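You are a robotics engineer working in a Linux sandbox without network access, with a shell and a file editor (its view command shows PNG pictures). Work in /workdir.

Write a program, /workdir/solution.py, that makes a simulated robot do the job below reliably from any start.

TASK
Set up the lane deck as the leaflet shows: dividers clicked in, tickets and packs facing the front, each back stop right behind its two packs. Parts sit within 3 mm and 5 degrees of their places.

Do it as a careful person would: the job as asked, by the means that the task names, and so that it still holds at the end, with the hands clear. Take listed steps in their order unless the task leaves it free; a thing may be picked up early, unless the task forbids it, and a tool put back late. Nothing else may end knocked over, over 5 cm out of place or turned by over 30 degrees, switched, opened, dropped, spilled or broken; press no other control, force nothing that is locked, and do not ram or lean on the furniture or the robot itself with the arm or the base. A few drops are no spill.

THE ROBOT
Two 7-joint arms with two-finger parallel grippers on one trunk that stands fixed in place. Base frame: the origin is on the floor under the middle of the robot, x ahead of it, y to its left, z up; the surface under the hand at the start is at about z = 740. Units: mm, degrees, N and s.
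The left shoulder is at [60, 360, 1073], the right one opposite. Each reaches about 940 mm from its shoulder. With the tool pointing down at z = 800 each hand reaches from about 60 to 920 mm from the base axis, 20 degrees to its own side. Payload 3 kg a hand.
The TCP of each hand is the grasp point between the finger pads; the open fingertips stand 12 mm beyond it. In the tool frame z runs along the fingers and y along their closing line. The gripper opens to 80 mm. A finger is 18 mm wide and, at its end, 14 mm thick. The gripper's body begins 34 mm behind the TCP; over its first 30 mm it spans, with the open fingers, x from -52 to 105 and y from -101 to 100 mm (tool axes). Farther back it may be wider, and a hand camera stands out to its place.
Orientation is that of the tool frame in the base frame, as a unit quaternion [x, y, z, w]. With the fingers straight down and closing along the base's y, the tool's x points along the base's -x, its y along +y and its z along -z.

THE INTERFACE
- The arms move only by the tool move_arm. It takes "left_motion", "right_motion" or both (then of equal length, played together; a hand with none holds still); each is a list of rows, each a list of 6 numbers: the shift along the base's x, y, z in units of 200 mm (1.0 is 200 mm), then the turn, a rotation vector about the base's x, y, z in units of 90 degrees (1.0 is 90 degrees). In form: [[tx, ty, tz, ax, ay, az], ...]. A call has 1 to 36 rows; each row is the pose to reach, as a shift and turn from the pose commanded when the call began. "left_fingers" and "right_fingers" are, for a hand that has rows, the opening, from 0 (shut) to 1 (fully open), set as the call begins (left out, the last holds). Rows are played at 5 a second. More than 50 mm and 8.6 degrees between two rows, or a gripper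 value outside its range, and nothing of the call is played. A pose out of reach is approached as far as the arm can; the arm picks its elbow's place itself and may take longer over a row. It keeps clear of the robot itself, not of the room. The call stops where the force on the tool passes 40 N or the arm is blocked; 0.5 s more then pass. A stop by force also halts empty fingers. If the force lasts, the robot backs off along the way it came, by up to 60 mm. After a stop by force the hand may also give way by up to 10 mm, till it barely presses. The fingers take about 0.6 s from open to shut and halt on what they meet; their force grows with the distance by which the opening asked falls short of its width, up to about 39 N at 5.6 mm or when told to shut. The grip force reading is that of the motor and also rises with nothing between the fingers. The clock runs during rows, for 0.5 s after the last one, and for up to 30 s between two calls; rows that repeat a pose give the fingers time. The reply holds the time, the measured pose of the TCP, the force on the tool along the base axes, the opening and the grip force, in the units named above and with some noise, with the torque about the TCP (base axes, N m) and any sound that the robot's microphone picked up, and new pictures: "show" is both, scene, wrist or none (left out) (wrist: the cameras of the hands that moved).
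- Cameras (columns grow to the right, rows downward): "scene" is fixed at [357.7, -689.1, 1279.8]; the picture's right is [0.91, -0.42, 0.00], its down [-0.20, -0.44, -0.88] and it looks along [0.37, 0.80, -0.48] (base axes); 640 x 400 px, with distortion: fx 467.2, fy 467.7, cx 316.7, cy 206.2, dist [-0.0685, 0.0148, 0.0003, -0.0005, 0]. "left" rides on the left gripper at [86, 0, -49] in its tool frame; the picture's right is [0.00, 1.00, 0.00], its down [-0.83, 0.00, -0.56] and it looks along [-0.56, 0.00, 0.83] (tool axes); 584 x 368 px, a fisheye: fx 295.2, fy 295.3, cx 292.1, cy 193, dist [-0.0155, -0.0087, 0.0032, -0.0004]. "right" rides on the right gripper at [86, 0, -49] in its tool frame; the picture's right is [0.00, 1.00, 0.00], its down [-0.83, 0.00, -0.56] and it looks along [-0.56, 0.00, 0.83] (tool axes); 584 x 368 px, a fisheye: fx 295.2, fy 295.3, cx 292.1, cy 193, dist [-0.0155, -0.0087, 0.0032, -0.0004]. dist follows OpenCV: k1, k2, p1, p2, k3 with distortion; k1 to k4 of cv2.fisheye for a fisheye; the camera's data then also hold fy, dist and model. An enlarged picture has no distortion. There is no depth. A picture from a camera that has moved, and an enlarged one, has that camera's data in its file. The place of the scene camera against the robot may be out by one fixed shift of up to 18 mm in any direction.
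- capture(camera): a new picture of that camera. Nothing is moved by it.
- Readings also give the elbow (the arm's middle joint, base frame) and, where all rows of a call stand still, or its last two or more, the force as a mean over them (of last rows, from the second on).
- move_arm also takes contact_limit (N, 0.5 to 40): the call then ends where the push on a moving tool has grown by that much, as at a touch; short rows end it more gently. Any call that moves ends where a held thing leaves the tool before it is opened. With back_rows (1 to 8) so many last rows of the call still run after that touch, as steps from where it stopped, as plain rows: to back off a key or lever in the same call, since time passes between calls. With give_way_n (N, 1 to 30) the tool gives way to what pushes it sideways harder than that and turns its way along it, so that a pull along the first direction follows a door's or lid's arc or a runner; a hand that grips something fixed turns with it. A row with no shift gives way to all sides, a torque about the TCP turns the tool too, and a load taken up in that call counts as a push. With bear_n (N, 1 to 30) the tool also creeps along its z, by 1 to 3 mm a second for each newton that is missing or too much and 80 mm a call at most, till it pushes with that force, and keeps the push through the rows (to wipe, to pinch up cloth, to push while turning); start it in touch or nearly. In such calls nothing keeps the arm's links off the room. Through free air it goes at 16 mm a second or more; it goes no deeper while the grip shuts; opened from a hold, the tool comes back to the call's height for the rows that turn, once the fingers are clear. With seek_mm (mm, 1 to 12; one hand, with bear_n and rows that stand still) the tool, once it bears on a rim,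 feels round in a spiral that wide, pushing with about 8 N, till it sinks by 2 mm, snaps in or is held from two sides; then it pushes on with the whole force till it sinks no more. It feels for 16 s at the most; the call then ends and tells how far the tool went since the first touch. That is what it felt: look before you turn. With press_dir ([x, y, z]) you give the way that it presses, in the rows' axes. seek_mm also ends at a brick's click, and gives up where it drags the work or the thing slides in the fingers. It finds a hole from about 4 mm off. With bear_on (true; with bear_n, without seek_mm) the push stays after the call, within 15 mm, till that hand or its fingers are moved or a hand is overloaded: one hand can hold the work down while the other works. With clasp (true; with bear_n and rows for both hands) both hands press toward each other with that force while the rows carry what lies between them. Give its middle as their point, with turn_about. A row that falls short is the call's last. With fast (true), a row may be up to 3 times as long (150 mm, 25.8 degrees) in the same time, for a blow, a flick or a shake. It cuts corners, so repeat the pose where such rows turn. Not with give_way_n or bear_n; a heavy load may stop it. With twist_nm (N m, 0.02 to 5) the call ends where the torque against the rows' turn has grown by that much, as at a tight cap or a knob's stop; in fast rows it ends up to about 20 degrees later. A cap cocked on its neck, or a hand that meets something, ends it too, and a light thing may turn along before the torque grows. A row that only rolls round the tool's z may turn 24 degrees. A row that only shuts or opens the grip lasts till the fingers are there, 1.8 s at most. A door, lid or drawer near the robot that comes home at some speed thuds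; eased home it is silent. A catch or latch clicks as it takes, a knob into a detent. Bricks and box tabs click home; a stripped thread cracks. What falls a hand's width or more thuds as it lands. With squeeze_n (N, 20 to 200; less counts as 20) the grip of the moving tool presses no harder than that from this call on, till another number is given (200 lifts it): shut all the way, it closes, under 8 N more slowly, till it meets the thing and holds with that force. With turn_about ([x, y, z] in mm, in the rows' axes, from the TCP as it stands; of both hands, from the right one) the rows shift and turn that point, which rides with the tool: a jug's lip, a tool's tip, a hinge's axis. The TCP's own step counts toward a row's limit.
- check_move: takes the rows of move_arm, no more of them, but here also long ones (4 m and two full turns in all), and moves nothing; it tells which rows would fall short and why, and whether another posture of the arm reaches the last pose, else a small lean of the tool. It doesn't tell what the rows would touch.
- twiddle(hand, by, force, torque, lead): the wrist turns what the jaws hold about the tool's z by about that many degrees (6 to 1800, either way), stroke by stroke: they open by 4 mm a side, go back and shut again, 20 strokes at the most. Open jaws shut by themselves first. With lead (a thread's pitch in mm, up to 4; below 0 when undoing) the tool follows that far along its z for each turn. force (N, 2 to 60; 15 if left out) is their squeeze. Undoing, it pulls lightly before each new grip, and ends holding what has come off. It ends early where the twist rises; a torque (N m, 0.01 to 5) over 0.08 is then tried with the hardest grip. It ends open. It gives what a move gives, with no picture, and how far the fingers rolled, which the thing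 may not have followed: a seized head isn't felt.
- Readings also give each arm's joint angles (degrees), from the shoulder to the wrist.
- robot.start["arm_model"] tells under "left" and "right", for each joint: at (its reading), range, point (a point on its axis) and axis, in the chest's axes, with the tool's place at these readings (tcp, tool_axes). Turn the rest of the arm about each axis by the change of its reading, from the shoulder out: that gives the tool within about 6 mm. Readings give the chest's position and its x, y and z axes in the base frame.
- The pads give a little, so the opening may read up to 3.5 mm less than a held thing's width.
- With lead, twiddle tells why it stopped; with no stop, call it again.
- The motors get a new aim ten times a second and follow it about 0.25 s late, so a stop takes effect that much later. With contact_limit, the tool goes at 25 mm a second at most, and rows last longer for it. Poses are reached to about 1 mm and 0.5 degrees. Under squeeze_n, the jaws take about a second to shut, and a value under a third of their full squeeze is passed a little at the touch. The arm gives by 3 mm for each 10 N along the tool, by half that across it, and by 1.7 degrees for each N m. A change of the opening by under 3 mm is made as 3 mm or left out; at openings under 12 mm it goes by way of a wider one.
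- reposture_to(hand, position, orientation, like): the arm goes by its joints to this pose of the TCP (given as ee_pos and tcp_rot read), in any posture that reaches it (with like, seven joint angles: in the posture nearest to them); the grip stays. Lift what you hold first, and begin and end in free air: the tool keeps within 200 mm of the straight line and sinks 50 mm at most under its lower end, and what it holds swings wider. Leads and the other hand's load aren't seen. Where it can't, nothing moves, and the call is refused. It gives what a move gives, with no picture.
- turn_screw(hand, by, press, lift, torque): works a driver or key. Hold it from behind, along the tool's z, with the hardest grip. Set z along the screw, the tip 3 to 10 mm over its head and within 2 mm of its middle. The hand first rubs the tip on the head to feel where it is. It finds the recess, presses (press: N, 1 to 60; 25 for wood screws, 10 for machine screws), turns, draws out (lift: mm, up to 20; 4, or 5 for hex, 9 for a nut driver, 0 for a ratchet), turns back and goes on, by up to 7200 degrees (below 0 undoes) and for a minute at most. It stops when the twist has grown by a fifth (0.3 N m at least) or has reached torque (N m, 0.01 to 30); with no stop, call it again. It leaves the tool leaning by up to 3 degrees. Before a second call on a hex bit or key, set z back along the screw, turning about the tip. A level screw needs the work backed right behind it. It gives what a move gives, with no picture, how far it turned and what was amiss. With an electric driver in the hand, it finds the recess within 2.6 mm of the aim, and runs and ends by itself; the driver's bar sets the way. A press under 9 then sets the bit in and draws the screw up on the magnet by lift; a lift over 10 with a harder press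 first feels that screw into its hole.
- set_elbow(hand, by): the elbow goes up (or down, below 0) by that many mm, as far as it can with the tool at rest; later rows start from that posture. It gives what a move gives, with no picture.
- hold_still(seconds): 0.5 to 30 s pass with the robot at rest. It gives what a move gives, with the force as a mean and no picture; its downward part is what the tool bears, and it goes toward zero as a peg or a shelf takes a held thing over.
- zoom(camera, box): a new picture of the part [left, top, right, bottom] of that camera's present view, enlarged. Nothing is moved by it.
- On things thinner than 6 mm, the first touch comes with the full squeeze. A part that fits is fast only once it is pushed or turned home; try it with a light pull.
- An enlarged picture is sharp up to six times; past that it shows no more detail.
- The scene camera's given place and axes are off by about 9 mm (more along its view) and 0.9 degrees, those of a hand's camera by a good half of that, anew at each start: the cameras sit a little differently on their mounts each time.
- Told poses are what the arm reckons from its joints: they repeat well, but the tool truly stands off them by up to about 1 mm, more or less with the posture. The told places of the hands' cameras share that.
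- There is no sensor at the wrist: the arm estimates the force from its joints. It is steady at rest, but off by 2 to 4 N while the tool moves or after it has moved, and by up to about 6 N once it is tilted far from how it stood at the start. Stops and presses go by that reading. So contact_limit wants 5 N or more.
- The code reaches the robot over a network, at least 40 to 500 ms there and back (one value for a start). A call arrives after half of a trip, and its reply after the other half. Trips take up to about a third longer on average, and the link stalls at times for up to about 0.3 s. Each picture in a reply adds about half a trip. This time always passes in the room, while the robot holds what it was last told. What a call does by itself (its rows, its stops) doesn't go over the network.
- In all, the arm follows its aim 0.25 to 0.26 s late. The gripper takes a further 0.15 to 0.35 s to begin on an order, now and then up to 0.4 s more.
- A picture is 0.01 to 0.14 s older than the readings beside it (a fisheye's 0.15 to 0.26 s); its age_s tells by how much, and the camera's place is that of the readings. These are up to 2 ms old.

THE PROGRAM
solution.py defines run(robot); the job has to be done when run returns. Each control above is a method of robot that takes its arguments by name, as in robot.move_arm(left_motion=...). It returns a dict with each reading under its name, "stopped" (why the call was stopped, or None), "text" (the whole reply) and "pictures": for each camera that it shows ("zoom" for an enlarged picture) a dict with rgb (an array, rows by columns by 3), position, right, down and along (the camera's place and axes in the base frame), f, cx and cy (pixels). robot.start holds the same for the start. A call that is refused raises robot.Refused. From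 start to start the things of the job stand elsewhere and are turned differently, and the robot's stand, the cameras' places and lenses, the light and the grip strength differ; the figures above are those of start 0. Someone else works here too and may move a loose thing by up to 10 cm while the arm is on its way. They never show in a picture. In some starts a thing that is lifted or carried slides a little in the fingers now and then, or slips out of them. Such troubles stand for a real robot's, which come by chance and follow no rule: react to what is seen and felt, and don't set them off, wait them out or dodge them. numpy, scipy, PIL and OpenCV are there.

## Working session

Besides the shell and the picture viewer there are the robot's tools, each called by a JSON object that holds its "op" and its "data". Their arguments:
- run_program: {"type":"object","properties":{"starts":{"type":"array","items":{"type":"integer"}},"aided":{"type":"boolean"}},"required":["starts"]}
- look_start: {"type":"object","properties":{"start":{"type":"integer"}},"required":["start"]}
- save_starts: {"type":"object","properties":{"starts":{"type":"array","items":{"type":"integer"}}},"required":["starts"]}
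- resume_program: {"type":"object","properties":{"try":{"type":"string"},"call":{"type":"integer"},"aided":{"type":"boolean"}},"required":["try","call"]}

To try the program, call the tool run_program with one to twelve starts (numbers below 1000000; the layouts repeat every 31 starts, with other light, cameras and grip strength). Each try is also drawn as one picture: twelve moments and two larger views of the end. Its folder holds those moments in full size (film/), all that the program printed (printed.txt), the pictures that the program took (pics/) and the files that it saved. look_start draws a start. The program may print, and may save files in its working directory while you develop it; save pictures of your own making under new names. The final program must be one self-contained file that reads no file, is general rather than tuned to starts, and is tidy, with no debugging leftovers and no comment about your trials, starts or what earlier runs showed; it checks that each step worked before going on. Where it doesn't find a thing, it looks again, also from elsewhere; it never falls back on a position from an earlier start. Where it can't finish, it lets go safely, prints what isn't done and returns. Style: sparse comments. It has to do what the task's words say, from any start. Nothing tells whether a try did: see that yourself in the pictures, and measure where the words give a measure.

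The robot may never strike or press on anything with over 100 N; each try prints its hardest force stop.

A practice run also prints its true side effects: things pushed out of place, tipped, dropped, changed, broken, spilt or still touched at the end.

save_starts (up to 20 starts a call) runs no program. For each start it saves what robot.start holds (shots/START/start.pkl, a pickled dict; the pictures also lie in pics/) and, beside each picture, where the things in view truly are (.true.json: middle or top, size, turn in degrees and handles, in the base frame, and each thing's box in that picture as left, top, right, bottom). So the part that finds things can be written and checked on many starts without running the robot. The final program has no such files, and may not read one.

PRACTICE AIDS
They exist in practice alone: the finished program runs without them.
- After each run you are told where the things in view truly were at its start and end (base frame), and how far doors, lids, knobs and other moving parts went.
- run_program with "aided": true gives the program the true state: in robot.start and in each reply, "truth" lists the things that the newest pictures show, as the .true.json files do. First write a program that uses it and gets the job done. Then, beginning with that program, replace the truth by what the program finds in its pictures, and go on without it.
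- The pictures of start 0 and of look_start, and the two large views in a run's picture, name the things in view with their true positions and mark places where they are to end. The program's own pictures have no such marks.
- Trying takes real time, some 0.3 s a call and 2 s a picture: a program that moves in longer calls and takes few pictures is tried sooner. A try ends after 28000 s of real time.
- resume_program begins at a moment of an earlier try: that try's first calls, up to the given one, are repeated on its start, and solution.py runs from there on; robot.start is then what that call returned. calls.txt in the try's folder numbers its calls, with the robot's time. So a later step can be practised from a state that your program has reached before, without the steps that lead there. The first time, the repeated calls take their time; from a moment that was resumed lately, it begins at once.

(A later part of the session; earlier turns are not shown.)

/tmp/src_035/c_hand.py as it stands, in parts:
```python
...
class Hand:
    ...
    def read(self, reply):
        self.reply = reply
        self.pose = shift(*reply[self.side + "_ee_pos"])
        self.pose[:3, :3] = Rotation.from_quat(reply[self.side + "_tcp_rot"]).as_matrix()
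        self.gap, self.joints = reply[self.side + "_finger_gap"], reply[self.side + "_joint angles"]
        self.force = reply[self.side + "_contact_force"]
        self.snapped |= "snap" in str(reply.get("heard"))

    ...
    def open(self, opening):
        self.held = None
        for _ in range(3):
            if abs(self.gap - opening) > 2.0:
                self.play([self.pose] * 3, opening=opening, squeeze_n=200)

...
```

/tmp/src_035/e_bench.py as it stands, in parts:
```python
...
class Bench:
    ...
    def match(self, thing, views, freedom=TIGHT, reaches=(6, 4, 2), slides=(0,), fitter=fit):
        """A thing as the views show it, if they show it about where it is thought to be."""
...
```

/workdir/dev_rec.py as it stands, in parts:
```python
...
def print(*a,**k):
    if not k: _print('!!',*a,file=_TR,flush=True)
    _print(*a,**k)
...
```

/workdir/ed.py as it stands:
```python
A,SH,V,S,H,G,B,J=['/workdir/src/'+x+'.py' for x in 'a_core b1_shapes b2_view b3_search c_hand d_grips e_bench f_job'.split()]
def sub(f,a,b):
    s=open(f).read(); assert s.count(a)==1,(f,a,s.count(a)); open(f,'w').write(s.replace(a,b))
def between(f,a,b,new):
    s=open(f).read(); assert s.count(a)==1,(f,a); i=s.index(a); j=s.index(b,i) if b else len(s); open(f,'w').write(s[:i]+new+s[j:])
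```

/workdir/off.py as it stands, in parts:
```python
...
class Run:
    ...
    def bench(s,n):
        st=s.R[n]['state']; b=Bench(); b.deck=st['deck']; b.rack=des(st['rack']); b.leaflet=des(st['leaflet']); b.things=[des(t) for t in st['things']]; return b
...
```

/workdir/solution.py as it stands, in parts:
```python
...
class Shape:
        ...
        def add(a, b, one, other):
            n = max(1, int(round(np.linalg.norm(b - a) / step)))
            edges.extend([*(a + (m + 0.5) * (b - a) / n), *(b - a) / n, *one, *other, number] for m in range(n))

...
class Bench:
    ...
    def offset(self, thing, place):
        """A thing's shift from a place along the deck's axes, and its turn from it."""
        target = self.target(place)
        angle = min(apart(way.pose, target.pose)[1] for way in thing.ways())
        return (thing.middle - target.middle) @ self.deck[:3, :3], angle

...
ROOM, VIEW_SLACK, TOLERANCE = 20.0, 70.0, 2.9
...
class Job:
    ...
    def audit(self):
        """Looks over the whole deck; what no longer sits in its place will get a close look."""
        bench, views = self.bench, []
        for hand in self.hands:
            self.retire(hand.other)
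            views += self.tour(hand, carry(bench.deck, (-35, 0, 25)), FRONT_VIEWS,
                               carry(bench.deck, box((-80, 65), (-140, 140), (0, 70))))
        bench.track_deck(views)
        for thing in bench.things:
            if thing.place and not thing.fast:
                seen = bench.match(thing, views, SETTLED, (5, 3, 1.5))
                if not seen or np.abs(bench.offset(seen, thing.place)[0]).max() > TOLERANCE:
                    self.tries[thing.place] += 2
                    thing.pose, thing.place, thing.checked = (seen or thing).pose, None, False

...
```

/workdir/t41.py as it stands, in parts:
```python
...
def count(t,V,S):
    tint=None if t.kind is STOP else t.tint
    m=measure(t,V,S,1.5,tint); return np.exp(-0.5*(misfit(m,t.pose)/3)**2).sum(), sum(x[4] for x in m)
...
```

```bash
cd /workdir && python3 - <<'EOF'
import glob,re,collections
C=collections.Counter(); miss=[]
for f in sorted(glob.glob('runs/03[0-9]_*/trace.txt')):
    L=open(f).read().split('\n')
    for i,l in enumerate(L):
        m=re.match(r'\s+grasp (\w+) <(?:\w+ )??(divider|price fence|pack|back stop) \[(.*?)\] h(\S+) u(\S+)> grip\(w(\d+) at\[(.*?)\] in\[(.*?)\]',l)
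        if not m or float(m[5])>0.9: continue
        j=i+1
        while L[j].startswith('   ') or 'deck' in L[j][:10]: j+=1
        bad='missed' in L[j]
        z=float(m[3].split()[2])
        key=(m[2],m[6],'flat' if abs(float(m[5]))<0.15 and z<753 else 'other')
        C[key,bad]+=1
        if m[2]=='divider' and key[2]=='flat': miss.append((bad,f[5:17],m[1],m[3],m[7],m[8],[x.strip()[:75] for x in L[i+1:j] if '~' in x][:1]))
for k in sorted({k for k,_ in C}): print(k,C[k,False],'ok',C[k,True],'missed')
for m in miss: print(*m)
EOF
```

```text
('back stop', '3', 'other') 3 ok 2 missed
('back stop', '46', 'flat') 15 ok 1 missed
('back stop', '46', 'other') 6 ok 0 missed
('divider', '52', 'flat') 27 ok 4 missed
('divider', '52', 'other') 6 ok 0 missed
('pack', '26', 'other') 0 ok 1 missed
('pack', '56', 'flat') 27 ok 0 missed
('pack', '56', 'other') 4 ok 0 missed
('pack', '72', 'flat') 1 ok 0 missed
('pack', '72', 'other') 7 ok 12 missed
('price fence', '4', 'other') 4 ok 0 missed
('price fence', '40', 'flat') 11 ok 1 missed
('price fence', '40', 'other') 6 ok 0 missed
('price fence', '72', 'flat') 13 ok 0 missed
False 030_start140 left 683.3 483.5 745.  28.  0. 26. -0.3  1.   0.  []
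False 030_start140 left 631.2 300.7 745.  28.  0. 26. -0.3  1.   0.  ['~ left stopped in row 21 (left hand): the force on the tool changed by as m']
False 031_start168 left 607.5 205.4 745.  -28.   0.  26. 0.5 0.9 0.  []
False 031_start168 right 488.8 -43.8 745.  -28.  -0.  26.  0.3 -1.   0.  []
False 031_start168 left 602.3 229.4 745.  28.  0. 26. -0.3  1.   0.  []
False 031_start176 left 536.5 336.2 745.  -28.   0.  26. 0.3 1.  0.  []
False 031_start181 left 627.6 396.3 745.  28.  0. 26. -0.3  1.   0.  ['~ left stopped in row 21 (left hand): the force on the tool changed by as m']
False 031_start181 right 547.6 257.  745.  -28.   0.  26. 0.3 1.  0.  []
False 033_start207 left 537.  336.5 745.  -28.   0.  26. 0.3 1.  0.  []
False 033_start207 right 607.6 162.5 745.  -28.   0.  26. 0.3 1.  0.  []
False 033_start212 right 547.9 257.3 745.  -28.   0.  26. 0.3 1.  0.  []
True 033_start212 left 625.1 251.4 745.  28.  0. 26. 0. 1. 0. ['~ left   short 5.6 F [-1.5, 0.5, 10.6] gap 8.8']
False 033_start212 left 624.1 272.8 745.  28.  0. 26. -0.3  1.   0.  []
False 033_start216 left 655.  316.4 745.  28.  0. 26. -0.3  1.   0.  []
False 033_start216 left 590.2 260.5 745.  28.  0. 26. -0.3  1.   0.  []
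True 033_start216 left 648.1 188.1 745.  28.  0. 26. 0. 1. 0. ['~ left   short 3.8 F [-0.9, -0.4, 5.6] gap 8.3']
False 033_start216 left 643.2 207.5 745.  28.  0. 26. -0.3  1.   0.  []
False 033_start216 right 494.3 -37.9 745.  28.  0. 26. -0.3  1.   0.  []
False 033_start216 left 534.5 -63.  745.  -28.  -0.  26.  0.3 -1.   0.  []
False 033_start218 left 579.7 350.8 745.  28.  0. 26. -0.3  1.   0.  []
False 033_start218 left 624.4 241.6 745.  28. -0. 26. -0.3 -1.   0.  []
False 033_start219 left 561.9 310.1 745.  28.  0. 26. -0.3  1.   0.  ['~ left stopped in row 21 (left hand): the force on the tool changed by as m']
False 033_start219 right 541.4 175.7 745.  -28.  -0.  26.  0.3 -1.   0.  []
False 034_start222 left 552.6 293.  745.  28.  0. 26. -0.3  1.   0.  []
True 035_start230 left 609.2 205.7 745.  -28.   0.  26. 0.5 0.9 0.  ['~ left   short 5.7 F [0.1, 2.3, 12.1] gap 8.6']
False 035_start230 right 558.3 183.5 745.  28.  0. 26. -0.3  1.   0.  []
False 035_start233 left 682.8 483.5 745.  28.  0. 26. -0.3  1.   0.  []
False 035_start233 right 491.9 -38.7 745.  28.  0. 26. -0.3  1.   0.  []
True 035_start233 left 630.9 300.  745.  28.  0. 26. 0. 1. 0. ['~ left   short 5.6 F [-1.2, -0.2, 6.1] gap 8.4']
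False 035_start233 left 635.2 321.1 745.  28.  0. 26. -0.3  1.   0.  []
False 035_start238 left 536.3 335.6 745.  -28.   0.  26. 0.3 1.  0.  []
```

```bash
cd /workdir && awk '/back stop is not where/{f=1} f' runs/035_start235/trace.txt | grep -v "elbow\|deck \|rack <\|take_stock\|inspect" | cut -c1-160 | head -90
```

```text
!! the back stop is not where it was
search [850.3 251.3 788. ] t=1068
      confirm back stop views[142, 143, 144] False [0. 0. 0. 0. 0. 0.] 0.0 ERR [-153.9 -303.4   11.1] y-17.1 tilt0
      confirm back stop views[142, 143, 144] False [0. 0. 0. 0. 0. 0.] 0.0 ERR [-153.7 -223.4   11.1] y-17.1 tilt0
      confirm back stop views[142, 143, 144] False [0. 0. 0. 0. 0. 0.] 0.52 ERR [-153.6 -143.4   11.1] y-17.1 tilt0
    <back stop [780.6 231.5 788. ] h108 u1.00>
    <back stop [818.5 244.6 788. ] h-73 u1.00>
    <back stop [856.6 255.5 788. ] h-72 u1.00>
pick <back stop [856.6 255.5 788. ] h-72 u1.00> <back stop [  0. -80.  32.] h-90 u1.00> t=1084
      confirm back stop views[145] True [-1.4  0.1 -0.  -0.2  0.  -0. ] 0.69 ERR [ 0.4 -0.1 -0. ] y0.6 tilt0
  grasp left <back stop [856.4 256.9 788. ] h-72 u1.00> grip(w3 at[ 0.6  0.  81.6] in[ 0.3  0.  -1. ])  t=1090
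      confirm rack views[146] True [-2.3  0.7 -0.   0.   0.  -0.2] 0.95 
      confirm back stop views[146, 145] True [ 0.5  0.4 -0.  -0.  -0.  -1.2] 0.73 ERR [ 1.  -0.5 -0. ] y-0.6 tilt0
insert left <back stop [  0. -80.  32.] h-90 u1.00> t=1105
  DROP <back stop [856.9 256.1 833. ] h-74 u1.00>
!! the back stop slipped out of the left hand
search [856.8 256.  878. ] t=1110
      confirm back stop views[147, 148, 149] False [0. 0. 0. 0. 0. 0.] 0.0 ERR [-154.9 -303.4   11.1] y-17.1 tilt0
      confirm back stop views[147, 148, 149] False [0. 0. 0. 0. 0. 0.] 0.0 ERR [-154.7 -223.4   11.1] y-17.1 tilt0
      confirm back stop views[147, 148, 149] False [0. 0. 0. 0. 0. 0.] 0.49 ERR [-154.6 -143.4   11.1] y-17.1 tilt0
    <back stop [780.8 231.8 788. ] h108 u1.00>
    <back stop [819.1 244.3 788. ] h-72 u1.00>
    <back stop [904.9  70.7 741.5] h176 u-0.00>
pick <back stop [819.1 244.3 788. ] h-72 u1.00> <back stop [  0. -80.  32.] h-90 u1.00> t=1121
      confirm back stop views[150] True [ -0.9  -0.7   0.   -0.    0.3 179.7] 0.69 ERR [ 0.3  0.  -0. ] y0.3 tilt0
  grasp left <back stop [818.3 245.  788. ] h107 u1.00> grip(w3 at[ 0.   0.  81.5] in[ 0.  0. -1.])  t=1130
      confirm rack views[151] True [-1.5  0.8 -0.  -0.   0.  -0.1] 0.83 
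      confirm back stop views[151, 150] True [-0.9 -1.2  0.  -0.2 -0.  -1. ] 0.75 ERR [ 1.5 -0.5 -0. ] y-0.7 tilt0
insert left <back stop [  0. -80.  32.] h-90 u1.00> t=1145
    confirm back stop views[156, 157] True [-0.   0.1  0.1  0.4 -0.4 -0.6] 0.88 ERR [ 1.1 -1.6 -0.2] y-0.8 tilt0
  CHECK back stop 0.0 0.0 0.0 0.0 seated
pick <back stop [780.8 231.8 788. ] h108 u1.00> <back stop [ 0.  0. 32.] h-90 u1.00> t=1180
      confirm back stop views[158] True [  0.7  -0.8   0.   -0.    2.9 179.6] 0.8 ERR [ 0.  -0.7  0. ] y0.2 tilt0
  grasp left <back stop [780.  232.3 788. ] h-73 u1.00> grip(w3 at[ 0.   0.  81.5] in[ 0.  0. -1.])  t=1186
      confirm rack views[159] True [-0.4 -0.  -0.  -0.   0.   0.1] 0.83 
      confirm back stop views[159, 158] True [-0.   0.8 -0.  -0.7 -0.  -1.4] 0.84 ERR [ 1.3 -0.3  0. ] y-1.1 tilt0
insert left <back stop [ 0.  0. 32.] h-90 u1.00> t=1202
    confirm back stop views[164, 165] True [ 1.3  0.6  0.4 -0.1  0.  -0.2] 0.86 ERR [ 1.2 -2.  -0.1] y-1.2 tilt0
  CHECK back stop 0.0 0.0 0.0 0.0 seated
pick <back stop [904.9  70.7 741.5] h176 u-0.00> <back stop [ 0. 80. 32.] h-90 u1.00> t=1233
      confirm back stop views[166] False [0. 0. 0. 0. 0. 0.] 0.47 ERR [  75.9 -278.3  -33.5] y68.6 tilt101
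!! the back stop is not where it was
search [904.9  70.7 741.5] t=1236
  survey t=1244
        confirm back stop views[168, 169, 170, 171, 172, 173] False [0. 0. 0. 0. 0. 0.] 0.49 ERR [ 0.3 77.4 -0.9] y-1.0 tilt0
      <back stop [842.2 350.2 763. ] h8 u-0.00>
pick <back stop [842.2 350.2 763. ] h8 u-0.00> <back stop [ 0. 80. 32.] h-90 u1.00> t=1265
      confirm back stop views[174] False [0. 0. 0. 0. 0. 0.] 0.47 ERR [ 13.2   1.2 -12. ] y81.1 tilt101
!! the back stop is not where it was
search [842.2 350.2 763. ] t=1278
      confirm back stop views[175, 176, 177] False [0. 0. 0. 0. 0. 0.] 0.0 ERR [ 0.3 77.4 -0.9] y-1.0 tilt0
  survey t=1290
        confirm back stop views[178, 179, 180, 181, 182, 183] False [0. 0. 0. 0. 0. 0.] 0.5 ERR [ 0.6 77.3 -0.9] y-1.0 tilt0
      <back stop [842.3 350.7 763. ] h-178 u0.00>
pick <back stop [842.3 350.7 763. ] h-178 u0.00> <back stop [ 0. 80. 32.] h-90 u1.00> t=1315
      confirm back stop views[184] False [0. 0. 0. 0. 0. 0.] 0.45 ERR [ 13.3   1.7 -12. ] y75.5 tilt101
!! the back stop is not where it was
search [842.3 350.7 763. ] t=1327
      confirm back stop views[185, 186, 187] False [0. 0. 0. 0. 0. 0.] 0.0 ERR [ 0.6 77.3 -0.9] y-1.0 tilt0
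    <back stop [816.6 540.  845.3] h-175 u0.49>
pick <back stop [816.6 540.  845.3] h-175 u0.49> <back stop [ 0. 80. 32.] h-90 u1.00> t=1340
      confirm back stop views[188] False [0. 0. 0. 0. 0. 0.] 0.0 ERR [-12.4 191.   70.3] y78.0 tilt101
!! the back stop is not where it was
search [816.6 540.  845.3] t=1349
  survey t=1352
        confirm back stop views[190, 191, 192, 193, 194, 195] False [0. 0. 0. 0. 0. 0.] 0.53 ERR [ 0.8 77.8 -0.9] y-1.1 tilt0
      <back stop [841.9 351.4 763. ] h-19 u-0.00>
pick <back stop [841.9 351.4 763. ] h-19 u-0.00> <back stop [ 0. 80. 32.] h-90 u1.00> t=1373
      confirm back stop views[196] False [0. 0. 0. 0. 0. 0.] 0.34 ERR [ 12.9   2.4 -12. ] y54.0 tilt101
  grasp left <back stop [841.9 351.4 763. ] h-19 u-0.00> grip(w3 at[14.  0. 45.] in[-1.  0.  0.])  t=1386
      confirm back stop views[197] False [0. 0. 0. 0. 0. 0.] 0.27 ERR [ 12.9   2.4 -12. ] y54.0 tilt101
    ~ left stopped in row 14 (left hand): the force on the tool changed by as muc  short 35.7 F [-0.2, -0.7, 0.6] gap 31.6
!! the left hand missed the back stop
search [841.9 351.4 763. ] t=1396
    <back stop [838.  352.8 763. ] h-16 u-0.00>
pick <back stop [838.  352.8 763. ] h-16 u-0.00> <back stop [ 0. 80. 32.] h-90 u1.00> t=1410
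      confirm back stop views[201] False [0. 0. 0. 0. 0. 0.] 0.47 ERR [  9.    3.8 -12. ] y57.2 tilt101
  grasp left <back stop [838.  352.8 763. ] h-16 u-0.00> grip(w3 at[14.3  0.  47.3] in[-1.   0.   0.3])  t=1415
      confirm back stop views[202] True [-24.   -3.7  -1.2  -7.7  -0.    0. ] 0.86 ERR [  6.6   4.3 -36. ] y48.5 tilt101
    ~ left stopped in row 22 (left hand): the force on the tool changed by as muc  short 15.7 F [0.1, -1.6, 1.5] gap 31.3
!! the left hand missed the back stop
search [835.6 353.3 739. ] t=1428
    <back stop [835.6 353.3 739. ] h-24 u-0.00>
pick <back stop [835.6 353.3 739. ] h-24 u-0.00> <back stop [ 0. 80. 32.] h-90 u1.00> t=1440
      confirm back stop views[206] False [0. 0. 0. 0. 0. 0.] 0.35 ERR [  5.6   4.3 -36. ] y48.5 tilt101
!! the back stop is not where it was
search [835.6 353.3 739. ] t=1444
      confirm back stop views[207, 208, 209] False [0. 0. 0. 0. 0. 0.] 0.0 ERR [ 0.8 77.8 -0.9] y-1.1 tilt0
  survey t=1454
        confirm back stop views[210, 211, 212, 213, 214, 215] False [0. 0. 0. 0. 0. 0.] 0.52 ERR [ 0.6 77.5 -0.9] y-1.1 tilt0
```

```bash
cd /workdir && cat > e1.py <<'EOF'
from ed import *
sub(J,'''                if not seen or np.abs(bench.offset(seen, thing.place)[0]).max() > TOLERANCE:
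''','''                way, angle = bench.offset(seen or thing, thing.place)
                if not seen or np.abs(way).max() > TOLERANCE or angle > 3.5:
''')
EOF
python3 e1.py && cat src/*.py > solution.py && python3 -m py_compile solution.py && python3 - <<'EOF'
import ast,re,collections
s=open('/workdir/solution.py').read(); t=ast.parse(s)
defs=set()
for n in ast.walk(t):
    if isinstance(n,(ast.FunctionDef,ast.ClassDef)): defs.add(n.name)
    if isinstance(n,ast.alias): defs.add(n.asname or n.name)
for n in t.body:
    if isinstance(n,ast.Assign):
        defs|={x.id for g in n.targets for x in ast.walk(g) if isinstance(x,ast.Name)}
used=collections.Counter()
for n in ast.walk(t):
    if isinstance(n,ast.Name) and isinstance(n.ctx,ast.Load): used[n.id]+=1
    if isinstance(n,ast.Attribute) and isinstance(n.ctx,ast.Load): used[n.attr]+=1
print('unused',[d for d in defs if not used[d] and not d.startswith('__')])
print('attrs never read',{n.attr for n in ast.walk(t) if isinstance(n,ast.Attribute) and isinstance(n.ctx,ast.Store) and not used[n.attr]})
for f in ast.walk(t):
    if isinstance(f,ast.FunctionDef):
        st={x.id for x in ast.walk(f) if isinstance(x,ast.Name) and isinstance(x.ctx,ast.Store)}|{a.arg for a in f.args.args}
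        ld={x.id for x in ast.walk(f) if isinstance(x,ast.Name) and isinstance(x.ctx,ast.Load)}
        if st-ld-{'_','self'}: print('local unused',f.name,st-ld-{'_','self'})
print('long',[i for i,l in enumerate(s.split('\n'),1) if len(l)>120], 'lines',s.count('\n'))
print(re.findall(r'.*(?:truth|open\(["\']|pickle|print\().*',s))
EOF
grep -n "#" solution.py | grep -v -- "----"
```

```text
unused []
attrs never read set()
long [] lines 2223
['                print(trouble)', '                print(trouble)', '        print("Not in place: " + ", ".join(left) if left else "The lane deck is set up.")']
13:# Poses are 4x4 matrices in the base frame; mm, degrees, N.
241:# All that shows white of a stop that stands on its long edge.
248:# The wall, and the other kit with its leaflet.
253:# The deck's frame: x to the back, y to the left, z up from the floor of its lanes.
321:# Hue from, hue to, least and most saturation.
680:# Ways in which a thing may have come to lean in its place.
1167:# The leaflet's steps; poses in the deck's frame.
1171:# One sample of each sort of part.
1444:# Yaw, slant and distance of the left hand's views; the right hand's are mirrored.
1454:# From close by, a pack's rounded top makes it seem to stand this much farther back.
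1642:        # A pack's outline is too rough to tell of a slight turn.
1715:        # A plate seen edge on is hard to make out; the rack that it stands in is not.
2074:        # One that takes the hardest push twice without a sound had clicked already.
```

{"op": "run_program", "data": {"starts": [1000,1001,1002,1003,1004,1005,1006,1007,1008,1009,1010,1011]}}

```text
start 1000: the program ran to its end; ended at 1154 s after 532 calls; force stops 0; side effects: none; picture: runs/036_start1000/film.png
truly, at the start (base frame, mm): aloe price fence middle [857.0, 297.0, 766.0], turned -93.0 degrees; back stop middle [810.0, 189.0, 788.0], turned -93.0 degrees; aloe mini wipes pack middle [503.0, -157.0, 768.0], turned -64.0 degrees; aloe mini wipes pack middle [723.0, -372.0, 768.0], turned -100.0 degrees; peach price fence middle [897.0, 294.0, 766.0], turned -93.0 degrees; back stop middle [850.0, 187.0, 788.0], turned -93.0 degrees; peach mini wipes pack middle [659.0, -188.0, 768.0], turned -114.0 degrees; peach mini wipes pack middle [462.0, -293.0, 768.0], turned -74.0 degrees; violet price fence middle [817.0, 299.0, 766.0], turned -93.0 degrees; back stop middle [890.0, 184.0, 788.0], turned -93.0 degrees; violet mini wipes pack middle [739.0, -163.0, 768.0], turned -96.0 degrees; violet mini wipes pack middle [576.0, -216.0, 768.0], turned -118.0 degrees; lane divider middle [546.0, 204.0, 766.0], turned -66.0 degrees; lane divider middle [683.0, 221.0, 766.0], turned -73.0 degrees; lane divider middle [669.0, 308.0, 766.0], turned -91.0 degrees; lane divider middle [491.0, 341.0, 766.0], turned -90.0 degrees
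truly, at the end (base frame, mm): aloe price fence middle [555.0, 90.0, 778.0], turned -90.0 degrees; back stop middle [623.0, 90.0, 800.0], turned -90.0 degrees; aloe mini wipes pack middle [606.0, 91.0, 796.0], turned -89.0 degrees; aloe mini wipes pack middle [578.0, 90.0, 796.0], turned -90.0 degrees; peach price fence middle [555.0, 10.0, 778.0], turned -90.0 degrees; back stop middle [623.0, 10.0, 800.0], turned -90.0 degrees; peach mini wipes pack middle [578.0, 10.0, 796.0], turned -89.0 degrees; peach mini wipes pack middle [606.0, 10.0, 796.0], turned -89.0 degrees; violet price fence middle [556.0, -71.0, 778.0], turned -90.0 degrees; back stop middle [623.0, -69.0, 800.0], turned -90.0 degrees; violet mini wipes pack middle [606.0, -71.0, 796.0], turned -90.0 degrees; violet mini wipes pack middle [578.0, -70.0, 796.0], turned -90.0 degrees; lane divider middle [624.0, 50.0, 784.0], turned -90.0 degrees; lane divider middle [624.0, -30.0, 784.0], turned -90.0 degrees; lane divider middle [624.0, -110.0, 784.0], turned -90.0 degrees; lane divider middle [623.0, 130.0, 784.0], turned -90.0 degrees
The lane deck is set up.

start 1001: the program ran to its end; ended at 1080 s after 498 calls; force stops 0; side effects: none; picture: runs/036_start1001/film.png
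truly, at the start (base frame, mm): aloe price fence middle [793.0, 314.0, 766.0], turned -79.0 degrees; back stop middle [775.0, 199.0, 788.0], turned -79.0 degrees; aloe mini wipes pack middle [574.0, -239.0, 768.0], turned -83.0 degrees; aloe mini wipes pack middle [736.0, -322.0, 768.0], turned -137.0 degrees; peach price fence middle [832.0, 322.0, 766.0], turned -79.0 degrees; back stop middle [814.0, 206.0, 788.0], turned -79.0 degrees; peach mini wipes pack middle [664.0, -193.0, 768.0], turned -49.0 degrees; peach mini wipes pack middle [503.0, -203.0, 768.0], turned -65.0 degrees; violet price fence middle [754.0, 307.0, 766.0], turned -79.0 degrees; back stop middle [853.0, 214.0, 788.0], turned -79.0 degrees; violet mini wipes pack middle [737.0, -149.0, 768.0], turned -101.0 degrees; violet mini wipes pack middle [653.0, -326.0, 768.0], turned -62.0 degrees; lane divider middle [607.0, 181.0, 766.0], turned -84.0 degrees; lane divider middle [584.0, 247.0, 766.0], turned -110.0 degrees; lane divider middle [590.0, 309.0, 766.0], turned -90.0 degrees; lane divider middle [556.0, 395.0, 766.0], turned -91.0 degrees
truly, at the end (base frame, mm): aloe price fence middle [555.0, 90.0, 778.0], turned -90.0 degrees; back stop middle [624.0, 90.0, 800.0], turned -90.0 degrees; aloe mini wipes pack middle [607.0, 89.0, 796.0], turned -90.0 degrees; aloe mini wipes pack middle [578.0, 90.0, 796.0], turned -90.0 degrees; peach price fence middle [556.0, 10.0, 778.0], turned -90.0 degrees; back stop middle [624.0, 10.0, 800.0], turned -90.0 degrees; peach mini wipes pack middle [577.0, 9.0, 796.0], turned -90.0 degrees; peach mini wipes pack middle [607.0, 9.0, 796.0], turned -90.0 degrees; violet price fence middle [556.0, -70.0, 778.0], turned -90.0 degrees; back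 stop middle [624.0, -70.0, 800.0], turned -89.0 degrees; violet mini wipes pack middle [579.0, -70.0, 796.0], turned -90.0 degrees; violet mini wipes pack middle [606.0, -71.0, 796.0], turned -90.0 degrees; lane divider middle [624.0, 130.0, 784.0], turned -90.0 degrees; lane divider middle [624.0, -110.0, 784.0], turned -90.0 degrees; lane divider middle [624.0, 50.0, 784.0], turned -90.0 degrees; lane divider middle [624.0, -30.0, 784.0], turned -90.0 degrees
The lane deck is set up.

start 1002: the program ran to its end; ended at 1069 s after 552 calls; force stops 0; side effects: none; picture: runs/036_start1002/film.png
truly, at the start (base frame, mm): aloe price fence middle [855.0, 263.0, 766.0], turned -86.0 degrees; back stop middle [822.0, 151.0, 788.0], turned -86.0 degrees; aloe mini wipes pack middle [559.0, -247.0, 768.0], turned -97.0 degrees; aloe mini wipes pack middle [786.0, -365.0, 768.0], turned -76.0 degrees; peach price fence middle [894.0, 266.0, 766.0], turned -86.0 degrees; back stop middle [862.0, 154.0, 788.0], turned -86.0 degrees; peach mini wipes pack middle [779.0, -151.0, 768.0], turned -86.0 degrees; peach mini wipes pack middle [603.0, -388.0, 768.0], turned 170.0 degrees; violet price fence middle [815.0, 261.0, 766.0], turned -86.0 degrees; back stop middle [902.0, 157.0, 788.0], turned -86.0 degrees; violet mini wipes pack middle [682.0, -260.0, 768.0], turned -103.0 degrees; violet mini wipes pack middle [712.0, -421.0, 768.0], turned -58.0 degrees; lane divider middle [601.0, 143.0, 766.0], turned -83.0 degrees; lane divider middle [617.0, 207.0, 766.0], turned -83.0 degrees; lane divider middle [675.0, 257.0, 766.0], turned -94.0 degrees; lane divider middle [668.0, 338.0, 766.0], turned -73.0 degrees
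truly, at the end (base frame, mm): aloe price fence middle [606.0, 41.0, 778.0], turned -90.0 degrees; back stop middle [674.0, 41.0, 800.0], turned -89.0 degrees; aloe mini wipes pack middle [628.0, 40.0, 796.0], turned -90.0 degrees; aloe mini wipes pack middle [657.0, 40.0, 796.0], turned -90.0 degrees; peach price fence middle [605.0, -40.0, 778.0], turned -90.0 degrees; back stop middle [674.0, -40.0, 800.0], turned -90.0 degrees; peach mini wipes pack middle [657.0, -40.0, 796.0], turned -90.0 degrees; peach mini wipes pack middle [627.0, -39.0, 796.0], turned -90.0 degrees; violet price fence middle [606.0, -120.0, 778.0], turned -90.0 degrees; back stop middle [674.0, -120.0, 800.0], turned -90.0 degrees; violet mini wipes pack middle [629.0, -120.0, 796.0], turned -90.0 degrees; violet mini wipes pack middle [656.0, -121.0, 796.0], turned -90.0 degrees; lane divider middle [674.0, -160.0, 784.0], turned -90.0 degrees; lane divider middle [674.0, 80.0, 784.0], turned -90.0 degrees; lane divider middle [674.0, -80.0, 784.0], turned -90.0 degrees; lane divider middle [674.0, 0.0, 784.0], turned -90.0 degrees
The lane deck is set up.

start 1003: the program ran to its end; ended at 1466 s after 660 calls; force stops 0; side effects: none; picture: runs/036_start1003/film.png
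truly, at the start (base frame, mm): aloe price fence middle [821.0, 280.0, 766.0], turned -97.0 degrees; back stop middle [768.0, 176.0, 788.0], turned -97.0 degrees; aloe mini wipes pack middle [541.0, -234.0, 768.0], turned -104.0 degrees; aloe mini wipes pack middle [745.0, -416.0, 768.0], turned -86.0 degrees; peach price fence middle [861.0, 275.0, 766.0], turned -97.0 degrees; back stop middle [808.0, 171.0, 788.0], turned -97.0 degrees; peach mini wipes pack middle [648.0, -284.0, 768.0], turned -77.0 degrees; peach mini wipes pack middle [578.0, -367.0, 768.0], turned -105.0 degrees; violet price fence middle [781.0, 285.0, 766.0], turned -97.0 degrees; back stop middle [847.0, 166.0, 788.0], turned -97.0 degrees; violet mini wipes pack middle [726.0, -204.0, 768.0], turned -79.0 degrees; violet mini wipes pack middle [663.0, -388.0, 768.0], turned -90.0 degrees; lane divider middle [555.0, 150.0, 766.0], turned -80.0 degrees; lane divider middle [646.0, 212.0, 766.0], turned -98.0 degrees; lane divider middle [610.0, 256.0, 766.0], turned -88.0 degrees; lane divider middle [595.0, 308.0, 766.0], turned -72.0 degrees
truly, at the end (base frame, mm): aloe price fence middle [556.0, 39.0, 778.0], turned -90.0 degrees; back stop middle [623.0, 40.0, 800.0], turned -90.0 degrees; aloe mini wipes pack middle [579.0, 39.0, 796.0], turned -90.0 degrees; aloe mini wipes pack middle [606.0, 39.0, 796.0], turned -90.0 degrees; peach price fence middle [556.0, -40.0, 778.0], turned -90.0 degrees; back stop middle [623.0, -40.0, 800.0], turned -91.0 degrees; peach mini wipes pack middle [606.0, -40.0, 796.0], turned -89.0 degrees; peach mini wipes pack middle [578.0, -40.0, 796.0], turned -90.0 degrees; violet price fence middle [556.0, -120.0, 778.0], turned -90.0 degrees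; back stop middle [623.0, -120.0, 800.0], turned -90.0 degrees; violet mini wipes pack middle [578.0, -120.0, 796.0], turned -90.0 degrees; violet mini wipes pack middle [605.0, -121.0, 796.0], turned -90.0 degrees; lane divider middle [624.0, -80.0, 784.0], turned -90.0 degrees; lane divider middle [624.0, 0.0, 784.0], turned -90.0 degrees; lane divider middle [624.0, 80.0, 784.0], turned -90.0 degrees; lane divider middle [624.0, -160.0, 784.0], turned -90.0 degrees
the divider slipped out of the right hand
the divider slipped out of the left hand
the green price fence slipped out of the left hand
The lane deck is set up.

start 1004: the program ran to its end; ended at 1103 s after 555 calls; force stops 0; side effects: none; picture: runs/036_start1004/film.png
truly, at the start (base frame, mm): aloe price fence middle [870.0, 316.0, 766.0], turned -122.0 degrees; back stop middle [778.0, 244.0, 788.0], turned -122.0 degrees; aloe mini wipes pack middle [550.0, -251.0, 768.0], turned -52.0 degrees; aloe mini wipes pack middle [780.0, -278.0, 768.0], turned -91.0 degrees; peach price fence middle [904.0, 295.0, 766.0], turned -122.0 degrees; back stop middle [812.0, 223.0, 788.0], turned -122.0 degrees; peach mini wipes pack middle [671.0, -224.0, 768.0], turned -87.0 degrees; peach mini wipes pack middle [518.0, -369.0, 768.0], turned -139.0 degrees; violet price fence middle [836.0, 338.0, 766.0], turned -122.0 degrees; back stop middle [846.0, 202.0, 788.0], turned -122.0 degrees; violet mini wipes pack middle [722.0, -180.0, 768.0], turned -90.0 degrees; violet mini wipes pack middle [634.0, -367.0, 768.0], turned -106.0 degrees; lane divider middle [618.0, 210.0, 766.0], turned -92.0 degrees; lane divider middle [582.0, 267.0, 766.0], turned -88.0 degrees;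 lane divider middle [658.0, 301.0, 766.0], turned -91.0 degrees; lane divider middle [637.0, 344.0, 766.0], turned -91.0 degrees
truly, at the end (base frame, mm): aloe price fence middle [556.0, 90.0, 778.0], turned -90.0 degrees; back stop middle [624.0, 90.0, 800.0], turned -89.0 degrees; aloe mini wipes pack middle [604.0, 90.0, 796.0], turned -90.0 degrees; aloe mini wipes pack middle [578.0, 90.0, 796.0], turned -90.0 degrees; peach price fence middle [556.0, 9.0, 778.0], turned -90.0 degrees; back stop middle [624.0, 10.0, 800.0], turned -89.0 degrees; peach mini wipes pack middle [605.0, 11.0, 796.0], turned -89.0 degrees; peach mini wipes pack middle [577.0, 11.0, 796.0], turned -90.0 degrees; violet price fence middle [556.0, -70.0, 778.0], turned -90.0 degrees; back stop middle [623.0, -70.0, 800.0], turned -90.0 degrees; violet mini wipes pack middle [605.0, -71.0, 796.0], turned -90.0 degrees; violet mini wipes pack middle [577.0, -71.0, 796.0], turned -90.0 degrees; lane divider middle [624.0, -30.0, 784.0], turned -90.0 degrees; lane divider middle [624.0, -110.0, 784.0], turned -90.0 degrees; lane divider middle [624.0, 50.0, 784.0], turned -90.0 degrees; lane divider middle [624.0, 130.0, 784.0], turned -90.0 degrees
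The lane deck is set up.

start 1005: the program ran to its end; ended at 1068 s after 535 calls; force stops 0; side effects: none; picture: runs/036_start1005/film.png
truly, at the start (base frame, mm): aloe price fence middle [823.0, 284.0, 766.0], turned -79.0 degrees; back stop middle [803.0, 169.0, 788.0], turned -79.0 degrees; aloe mini wipes pack middle [579.0, -234.0, 768.0], turned -106.0 degrees; aloe mini wipes pack middle [706.0, -322.0, 768.0], turned -89.0 degrees; peach price fence middle [862.0, 292.0, 766.0], turned -79.0 degrees; back stop middle [843.0, 176.0, 788.0], turned -79.0 degrees; peach mini wipes pack middle [660.0, -203.0, 768.0], turned -123.0 degrees; peach mini wipes pack middle [511.0, -348.0, 768.0], turned -67.0 degrees; violet price fence middle [783.0, 277.0, 766.0], turned -79.0 degrees; back stop middle [882.0, 183.0, 788.0], turned -79.0 degrees; violet mini wipes pack middle [726.0, -215.0, 768.0], turned -97.0 degrees; violet mini wipes pack middle [588.0, -367.0, 768.0], turned -90.0 degrees; lane divider middle [610.0, 206.0, 745.0], turned -94.0 degrees; lane divider middle [606.0, 272.0, 766.0], turned -92.0 degrees; lane divider middle [569.0, 310.0, 766.0], turned -84.0 degrees; lane divider middle [529.0, 390.0, 766.0], turned -86.0 degrees
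truly, at the end (base frame, mm): aloe price fence middle [555.0, 90.0, 778.0], turned -90.0 degrees; back stop middle [625.0, 90.0, 800.0], turned -90.0 degrees; aloe mini wipes pack middle [578.0, 89.0, 796.0], turned -90.0 degrees; aloe mini wipes pack middle [606.0, 89.0, 796.0], turned -90.0 degrees; peach price fence middle [555.0, 10.0, 778.0], turned -90.0 degrees; back stop middle [624.0, 10.0, 800.0], turned -90.0 degrees; peach mini wipes pack middle [578.0, 10.0, 796.0], turned -89.0 degrees; peach mini wipes pack middle [606.0, 10.0, 796.0], turned -89.0 degrees; violet price fence middle [556.0, -70.0, 778.0], turned -90.0 degrees; back stop middle [624.0, -70.0, 800.0], turned -90.0 degrees; violet mini wipes pack middle [579.0, -71.0, 796.0], turned -90.0 degrees; violet mini wipes pack middle [607.0, -71.0, 796.0], turned -90.0 degrees; lane divider middle [624.0, -110.0, 784.0], turned -90.0 degrees; lane divider middle [624.0, 50.0, 784.0], turned -90.0 degrees; lane divider middle [624.0, 130.0, 784.0], turned -90.0 degrees; lane divider middle [624.0, -30.0, 784.0], turned -90.0 degrees
The lane deck is set up.

start 1006: the program ran to its end; ended at 1189 s after 573 calls; force stops 0; side effects: none; picture: runs/036_start1006/film.png
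truly, at the start (base frame, mm): aloe price fence middle [857.0, 293.0, 766.0], turned -107.0 degrees; back stop middle [786.0, 200.0, 788.0], turned -107.0 degrees; aloe mini wipes pack middle [485.0, -232.0, 768.0], turned -66.0 degrees; aloe mini wipes pack middle [773.0, -342.0, 768.0], turned -105.0 degrees; peach price fence middle [895.0, 281.0, 766.0], turned -107.0 degrees; back stop middle [824.0, 188.0, 788.0], turned -107.0 degrees; peach mini wipes pack middle [753.0, -119.0, 768.0], turned -116.0 degrees; peach mini wipes pack middle [554.0, -306.0, 768.0], turned -114.0 degrees; violet price fence middle [819.0, 305.0, 766.0], turned -107.0 degrees; back stop middle [862.0, 176.0, 788.0], turned -107.0 degrees; violet mini wipes pack middle [668.0, -207.0, 768.0], turned -122.0 degrees; violet mini wipes pack middle [639.0, -300.0, 768.0], turned -76.0 degrees; lane divider middle [646.0, 201.0, 766.0], turned -93.0 degrees; lane divider middle [497.0, 183.0, 766.0], turned -84.0 degrees; lane divider middle [508.0, 279.0, 766.0], turned -99.0 degrees; lane divider middle [684.0, 279.0, 766.0], turned -80.0 degrees
truly, at the end (base frame, mm): aloe price fence middle [555.0, 90.0, 778.0], turned -90.0 degrees; back stop middle [623.0, 90.0, 800.0], turned -90.0 degrees; aloe mini wipes pack middle [578.0, 89.0, 796.0], turned -90.0 degrees; aloe mini wipes pack middle [606.0, 90.0, 796.0], turned -90.0 degrees; peach price fence middle [555.0, 10.0, 778.0], turned -90.0 degrees; back stop middle [623.0, 11.0, 800.0], turned -90.0 degrees; peach mini wipes pack middle [578.0, 10.0, 796.0], turned -90.0 degrees; peach mini wipes pack middle [607.0, 10.0, 796.0], turned -90.0 degrees; violet price fence middle [555.0, -70.0, 778.0], turned -90.0 degrees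; back stop middle [623.0, -70.0, 800.0], turned -90.0 degrees; violet mini wipes pack middle [578.0, -70.0, 796.0], turned -89.0 degrees; violet mini wipes pack middle [607.0, -71.0, 796.0], turned -89.0 degrees; lane divider middle [624.0, -110.0, 784.0], turned -90.0 degrees; lane divider middle [624.0, 50.0, 784.0], turned -90.0 degrees; lane divider middle [624.0, 130.0, 784.0], turned -90.0 degrees; lane divider middle [624.0, -30.0, 784.0], turned -90.0 degrees
The lane deck is set up.

start 1007: the program ran to its end; ended at 1181 s after 500 calls; force stops 0; side effects: none; picture: runs/036_start1007/film.png
truly, at the start (base frame, mm): aloe price fence middle [782.0, 338.0, 766.0], turned -65.0 degrees; back stop middle [793.0, 221.0, 788.0], turned -65.0 degrees; aloe mini wipes pack middle [486.0, -231.0, 768.0], turned -115.0 degrees; aloe mini wipes pack middle [739.0, -341.0, 768.0], turned -60.0 degrees; peach price fence middle [818.0, 355.0, 766.0], turned -65.0 degrees; back stop middle [829.0, 239.0, 788.0], turned -65.0 degrees; peach mini wipes pack middle [648.0, -181.0, 768.0], turned -93.0 degrees; peach mini wipes pack middle [471.0, -346.0, 768.0], turned -113.0 degrees; violet price fence middle [746.0, 321.0, 766.0], turned -65.0 degrees; back stop middle [865.0, 256.0, 788.0], turned -65.0 degrees; violet mini wipes pack middle [731.0, -107.0, 768.0], turned -99.0 degrees; violet mini wipes pack middle [543.0, -359.0, 768.0], turned -121.0 degrees; lane divider middle [581.0, 178.0, 766.0], turned -87.0 degrees; lane divider middle [600.0, 241.0, 766.0], turned -75.0 degrees; lane divider middle [593.0, 301.0, 766.0], turned -79.0 degrees; lane divider middle [496.0, 364.0, 766.0], turned -111.0 degrees
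truly, at the end (base frame, mm): aloe price fence middle [556.0, 90.0, 778.0], turned -90.0 degrees; back stop middle [624.0, 90.0, 800.0], turned -90.0 degrees; aloe mini wipes pack middle [607.0, 90.0, 796.0], turned -90.0 degrees; aloe mini wipes pack middle [578.0, 91.0, 796.0], turned -90.0 degrees; peach price fence middle [556.0, 10.0, 778.0], turned -90.0 degrees; back stop middle [624.0, 10.0, 800.0], turned -90.0 degrees; peach mini wipes pack middle [577.0, 11.0, 796.0], turned -90.0 degrees; peach mini wipes pack middle [606.0, 10.0, 796.0], turned -90.0 degrees; violet price fence middle [556.0, -70.0, 778.0], turned -90.0 degrees; back stop middle [624.0, -69.0, 800.0], turned -90.0 degrees; violet mini wipes pack middle [607.0, -70.0, 796.0], turned -89.0 degrees; violet mini wipes pack middle [578.0, -71.0, 796.0], turned -90.0 degrees; lane divider middle [624.0, 50.0, 784.0], turned -90.0 degrees; lane divider middle [624.0, -30.0, 784.0], turned -90.0 degrees; lane divider middle [624.0, -110.0, 784.0], turned -90.0 degrees; lane divider middle [624.0, 130.0, 784.0], turned -90.0 degrees
The lane deck is set up.

start 1008: the program ran to its end; ended at 1372 s after 615 calls; force stops 1, the hardest at 40 N; side effects: none; picture: runs/036_start1008/film.png
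truly, at the start (base frame, mm): aloe price fence middle [850.0, 396.0, 766.0], turned -69.0 degrees; back stop middle [852.0, 279.0, 788.0], turned -69.0 degrees; aloe mini wipes pack middle [572.0, -92.0, 768.0], turned -87.0 degrees; aloe mini wipes pack middle [719.0, -274.0, 768.0], turned -75.0 degrees; peach price fence middle [887.0, 410.0, 766.0], turned -69.0 degrees; back stop middle [890.0, 293.0, 788.0], turned -69.0 degrees; peach mini wipes pack middle [667.0, -111.0, 768.0], turned -61.0 degrees; peach mini wipes pack middle [546.0, -242.0, 768.0], turned -113.0 degrees; violet price fence middle [813.0, 382.0, 766.0], turned -69.0 degrees; back stop middle [927.0, 307.0, 788.0], turned -69.0 degrees; violet mini wipes pack middle [737.0, -97.0, 768.0], turned -98.0 degrees; violet mini wipes pack middle [647.0, -272.0, 768.0], turned -77.0 degrees; lane divider middle [632.0, 301.0, 745.0], turned 82.0 degrees; lane divider middle [618.0, 364.0, 766.0], turned -89.0 degrees; lane divider middle [642.0, 406.0, 766.0], turned -91.0 degrees; lane divider middle [684.0, 485.0, 745.0], turned 80.0 degrees
truly, at the end (base frame, mm): aloe price fence middle [555.0, 190.0, 778.0], turned -90.0 degrees; back stop middle [623.0, 190.0, 800.0], turned -90.0 degrees; aloe mini wipes pack middle [578.0, 190.0, 796.0], turned -90.0 degrees; aloe mini wipes pack middle [606.0, 190.0, 796.0], turned -90.0 degrees; peach price fence middle [556.0, 110.0, 778.0], turned -90.0 degrees; back stop middle [623.0, 110.0, 800.0], turned -90.0 degrees; peach mini wipes pack middle [605.0, 109.0, 796.0], turned -90.0 degrees; peach mini wipes pack middle [578.0, 111.0, 796.0], turned -90.0 degrees; violet price fence middle [556.0, 30.0, 778.0], turned -90.0 degrees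; back stop middle [623.0, 30.0, 800.0], turned -90.0 degrees; violet mini wipes pack middle [577.0, 30.0, 796.0], turned -90.0 degrees; violet mini wipes pack middle [605.0, 30.0, 796.0], turned -90.0 degrees; lane divider middle [624.0, 230.0, 784.0], turned -90.0 degrees; lane divider middle [624.0, -10.0, 784.0], turned -90.0 degrees; lane divider middle [624.0, 70.0, 784.0], turned -90.0 degrees; lane divider middle [624.0, 150.0, 784.0], turned -90.0 degrees
the left hand missed the divider
The lane deck is set up.

start 1009: the program ran to its end; ended at 1122 s after 544 calls; force stops 0; side effects: none; picture: runs/036_start1009/film.png
truly, at the start (base frame, mm): aloe price fence middle [822.0, 299.0, 766.0], turned -76.0 degrees; back stop middle [810.0, 182.0, 788.0], turned -76.0 degrees; aloe mini wipes pack middle [499.0, -181.0, 768.0], turned -123.0 degrees; aloe mini wipes pack middle [763.0, -429.0, 768.0], turned -81.0 degrees; peach price fence middle [861.0, 309.0, 766.0], turned -76.0 degrees; back stop middle [848.0, 192.0, 788.0], turned -76.0 degrees; peach mini wipes pack middle [729.0, -233.0, 768.0], turned -100.0 degrees; peach mini wipes pack middle [586.0, -369.0, 768.0], turned -48.0 degrees; violet price fence middle [783.0, 289.0, 766.0], turned -76.0 degrees; back stop middle [887.0, 202.0, 788.0], turned -76.0 degrees; violet mini wipes pack middle [784.0, -256.0, 768.0], turned -92.0 degrees; violet mini wipes pack middle [581.0, -250.0, 768.0], turned -84.0 degrees; lane divider middle [733.0, 125.0, 766.0], turned -91.0 degrees; lane divider middle [629.0, 203.0, 766.0], turned -86.0 degrees; lane divider middle [600.0, 259.0, 766.0], turned -93.0 degrees; lane divider middle [628.0, 345.0, 766.0], turned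 -100.0 degrees
truly, at the end (base frame, mm): aloe price fence middle [605.0, 40.0, 778.0], turned -90.0 degrees; back stop middle [676.0, 40.0, 800.0], turned -90.0 degrees; aloe mini wipes pack middle [628.0, 41.0, 796.0], turned -90.0 degrees; aloe mini wipes pack middle [656.0, 41.0, 796.0], turned -89.0 degrees; peach price fence middle [605.0, -40.0, 778.0], turned -90.0 degrees; back stop middle [673.0, -40.0, 800.0], turned -89.0 degrees; peach mini wipes pack middle [655.0, -40.0, 796.0], turned -90.0 degrees; peach mini wipes pack middle [627.0, -39.0, 796.0], turned -89.0 degrees; violet price fence middle [606.0, -121.0, 778.0], turned -90.0 degrees; back stop middle [674.0, -120.0, 800.0], turned -89.0 degrees; violet mini wipes pack middle [657.0, -120.0, 796.0], turned -90.0 degrees; violet mini wipes pack middle [628.0, -120.0, 796.0], turned -90.0 degrees; lane divider middle [674.0, 80.0, 784.0], turned -90.0 degrees; lane divider middle [674.0, 0.0, 784.0], turned -90.0 degrees; lane divider middle [674.0, -80.0, 784.0], turned -90.0 degrees; lane divider middle [674.0, -160.0, 784.0], turned -90.0 degrees
the back stop is not where it was
The lane deck is set up.

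start 1010: the program ran to its end; ended at 1143 s after 510 calls; force stops 0; side effects: none; picture: runs/036_start1010/film.png
truly, at the start (base frame, mm): aloe price fence middle [778.0, 348.0, 766.0], turned -74.0 degrees; back stop middle [770.0, 231.0, 788.0], turned -74.0 degrees; aloe mini wipes pack middle [536.0, -185.0, 768.0], turned -116.0 degrees; aloe mini wipes pack middle [739.0, -290.0, 768.0], turned -59.0 degrees; peach price fence middle [816.0, 359.0, 766.0], turned -74.0 degrees; back stop middle [808.0, 242.0, 788.0], turned -74.0 degrees; peach mini wipes pack middle [657.0, -217.0, 768.0], turned -109.0 degrees; peach mini wipes pack middle [515.0, -322.0, 768.0], turned -90.0 degrees; violet price fence middle [739.0, 337.0, 766.0], turned -74.0 degrees; back stop middle [847.0, 254.0, 788.0], turned -74.0 degrees; violet mini wipes pack middle [776.0, -176.0, 768.0], turned -133.0 degrees; violet mini wipes pack middle [617.0, -347.0, 768.0], turned -66.0 degrees; lane divider middle [559.0, 199.0, 766.0], turned -87.0 degrees; lane divider middle [556.0, 240.0, 766.0], turned -97.0 degrees; lane divider middle [626.0, 310.0, 766.0], turned -84.0 degrees; lane divider middle [580.0, 371.0, 766.0], turned -79.0 degrees
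truly, at the end (base frame, mm): aloe price fence middle [555.0, 90.0, 778.0], turned -90.0 degrees; back stop middle [624.0, 91.0, 800.0], turned -90.0 degrees; aloe mini wipes pack middle [578.0, 90.0, 796.0], turned -90.0 degrees; aloe mini wipes pack middle [606.0, 90.0, 796.0], turned -89.0 degrees; peach price fence middle [555.0, 10.0, 778.0], turned -90.0 degrees; back stop middle [624.0, 10.0, 800.0], turned -90.0 degrees; peach mini wipes pack middle [578.0, 11.0, 796.0], turned -89.0 degrees; peach mini wipes pack middle [606.0, 10.0, 796.0], turned -90.0 degrees; violet price fence middle [555.0, -70.0, 778.0], turned -90.0 degrees; back stop middle [624.0, -70.0, 800.0], turned -90.0 degrees; violet mini wipes pack middle [578.0, -69.0, 796.0], turned -90.0 degrees; violet mini wipes pack middle [606.0, -71.0, 796.0], turned -89.0 degrees; lane divider middle [624.0, 130.0, 784.0], turned -90.0 degrees; lane divider middle [624.0, 50.0, 784.0], turned -90.0 degrees; lane divider middle [624.0, -30.0, 784.0], turned -90.0 degrees; lane divider middle [624.0, -110.0, 784.0], turned -90.0 degrees
The lane deck is set up.

start 1011: the program ran to its end; ended at 1231 s after 609 calls; force stops 0; side effects: none; picture: runs/036_start1011/film.png
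truly, at the start (base frame, mm): aloe price fence middle [831.0, 354.0, 766.0], turned -88.0 degrees; back stop middle [795.0, 243.0, 788.0], turned -88.0 degrees; aloe mini wipes pack middle [595.0, -203.0, 768.0], turned 165.0 degrees; aloe mini wipes pack middle [723.0, -313.0, 768.0], turned 45.0 degrees; peach price fence middle [871.0, 355.0, 766.0], turned -88.0 degrees; back stop middle [835.0, 244.0, 788.0], turned -88.0 degrees; peach mini wipes pack middle [690.0, -220.0, 768.0], turned -86.0 degrees; peach mini wipes pack middle [469.0, -284.0, 768.0], turned -66.0 degrees; violet price fence middle [791.0, 353.0, 766.0], turned -88.0 degrees; back stop middle [875.0, 245.0, 788.0], turned -88.0 degrees; violet mini wipes pack middle [738.0, -201.0, 768.0], turned -90.0 degrees; violet mini wipes pack middle [631.0, -322.0, 768.0], turned -97.0 degrees; lane divider middle [610.0, 217.0, 766.0], turned -84.0 degrees; lane divider middle [587.0, 257.0, 766.0], turned -95.0 degrees; lane divider middle [632.0, 304.0, 766.0], turned -93.0 degrees; lane divider middle [607.0, 388.0, 766.0], turned -113.0 degrees
truly, at the end (base frame, mm): aloe price fence middle [555.0, 90.0, 778.0], turned -90.0 degrees; back stop middle [623.0, 90.0, 800.0], turned -90.0 degrees; aloe mini wipes pack middle [579.0, 90.0, 796.0], turned -90.0 degrees; aloe mini wipes pack middle [606.0, 90.0, 796.0], turned -90.0 degrees; peach price fence middle [556.0, 10.0, 778.0], turned -90.0 degrees; back stop middle [624.0, 10.0, 800.0], turned -90.0 degrees; peach mini wipes pack middle [607.0, 9.0, 796.0], turned -90.0 degrees; peach mini wipes pack middle [578.0, 10.0, 796.0], turned -90.0 degrees; violet price fence middle [555.0, -70.0, 778.0], turned -90.0 degrees; back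 stop middle [624.0, -70.0, 800.0], turned -90.0 degrees; violet mini wipes pack middle [607.0, -71.0, 796.0], turned -89.0 degrees; violet mini wipes pack middle [579.0, -71.0, 796.0], turned -90.0 degrees; lane divider middle [624.0, 50.0, 784.0], turned -90.0 degrees; lane divider middle [624.0, 130.0, 784.0], turned -90.0 degrees; lane divider middle [624.0, -30.0, 784.0], turned -90.0 degrees; lane divider middle [624.0, -110.0, 784.0], turned -90.0 degrees
the violet price fence slipped out of the left hand
the green price fence slipped out of the left hand
The lane deck is set up.
```

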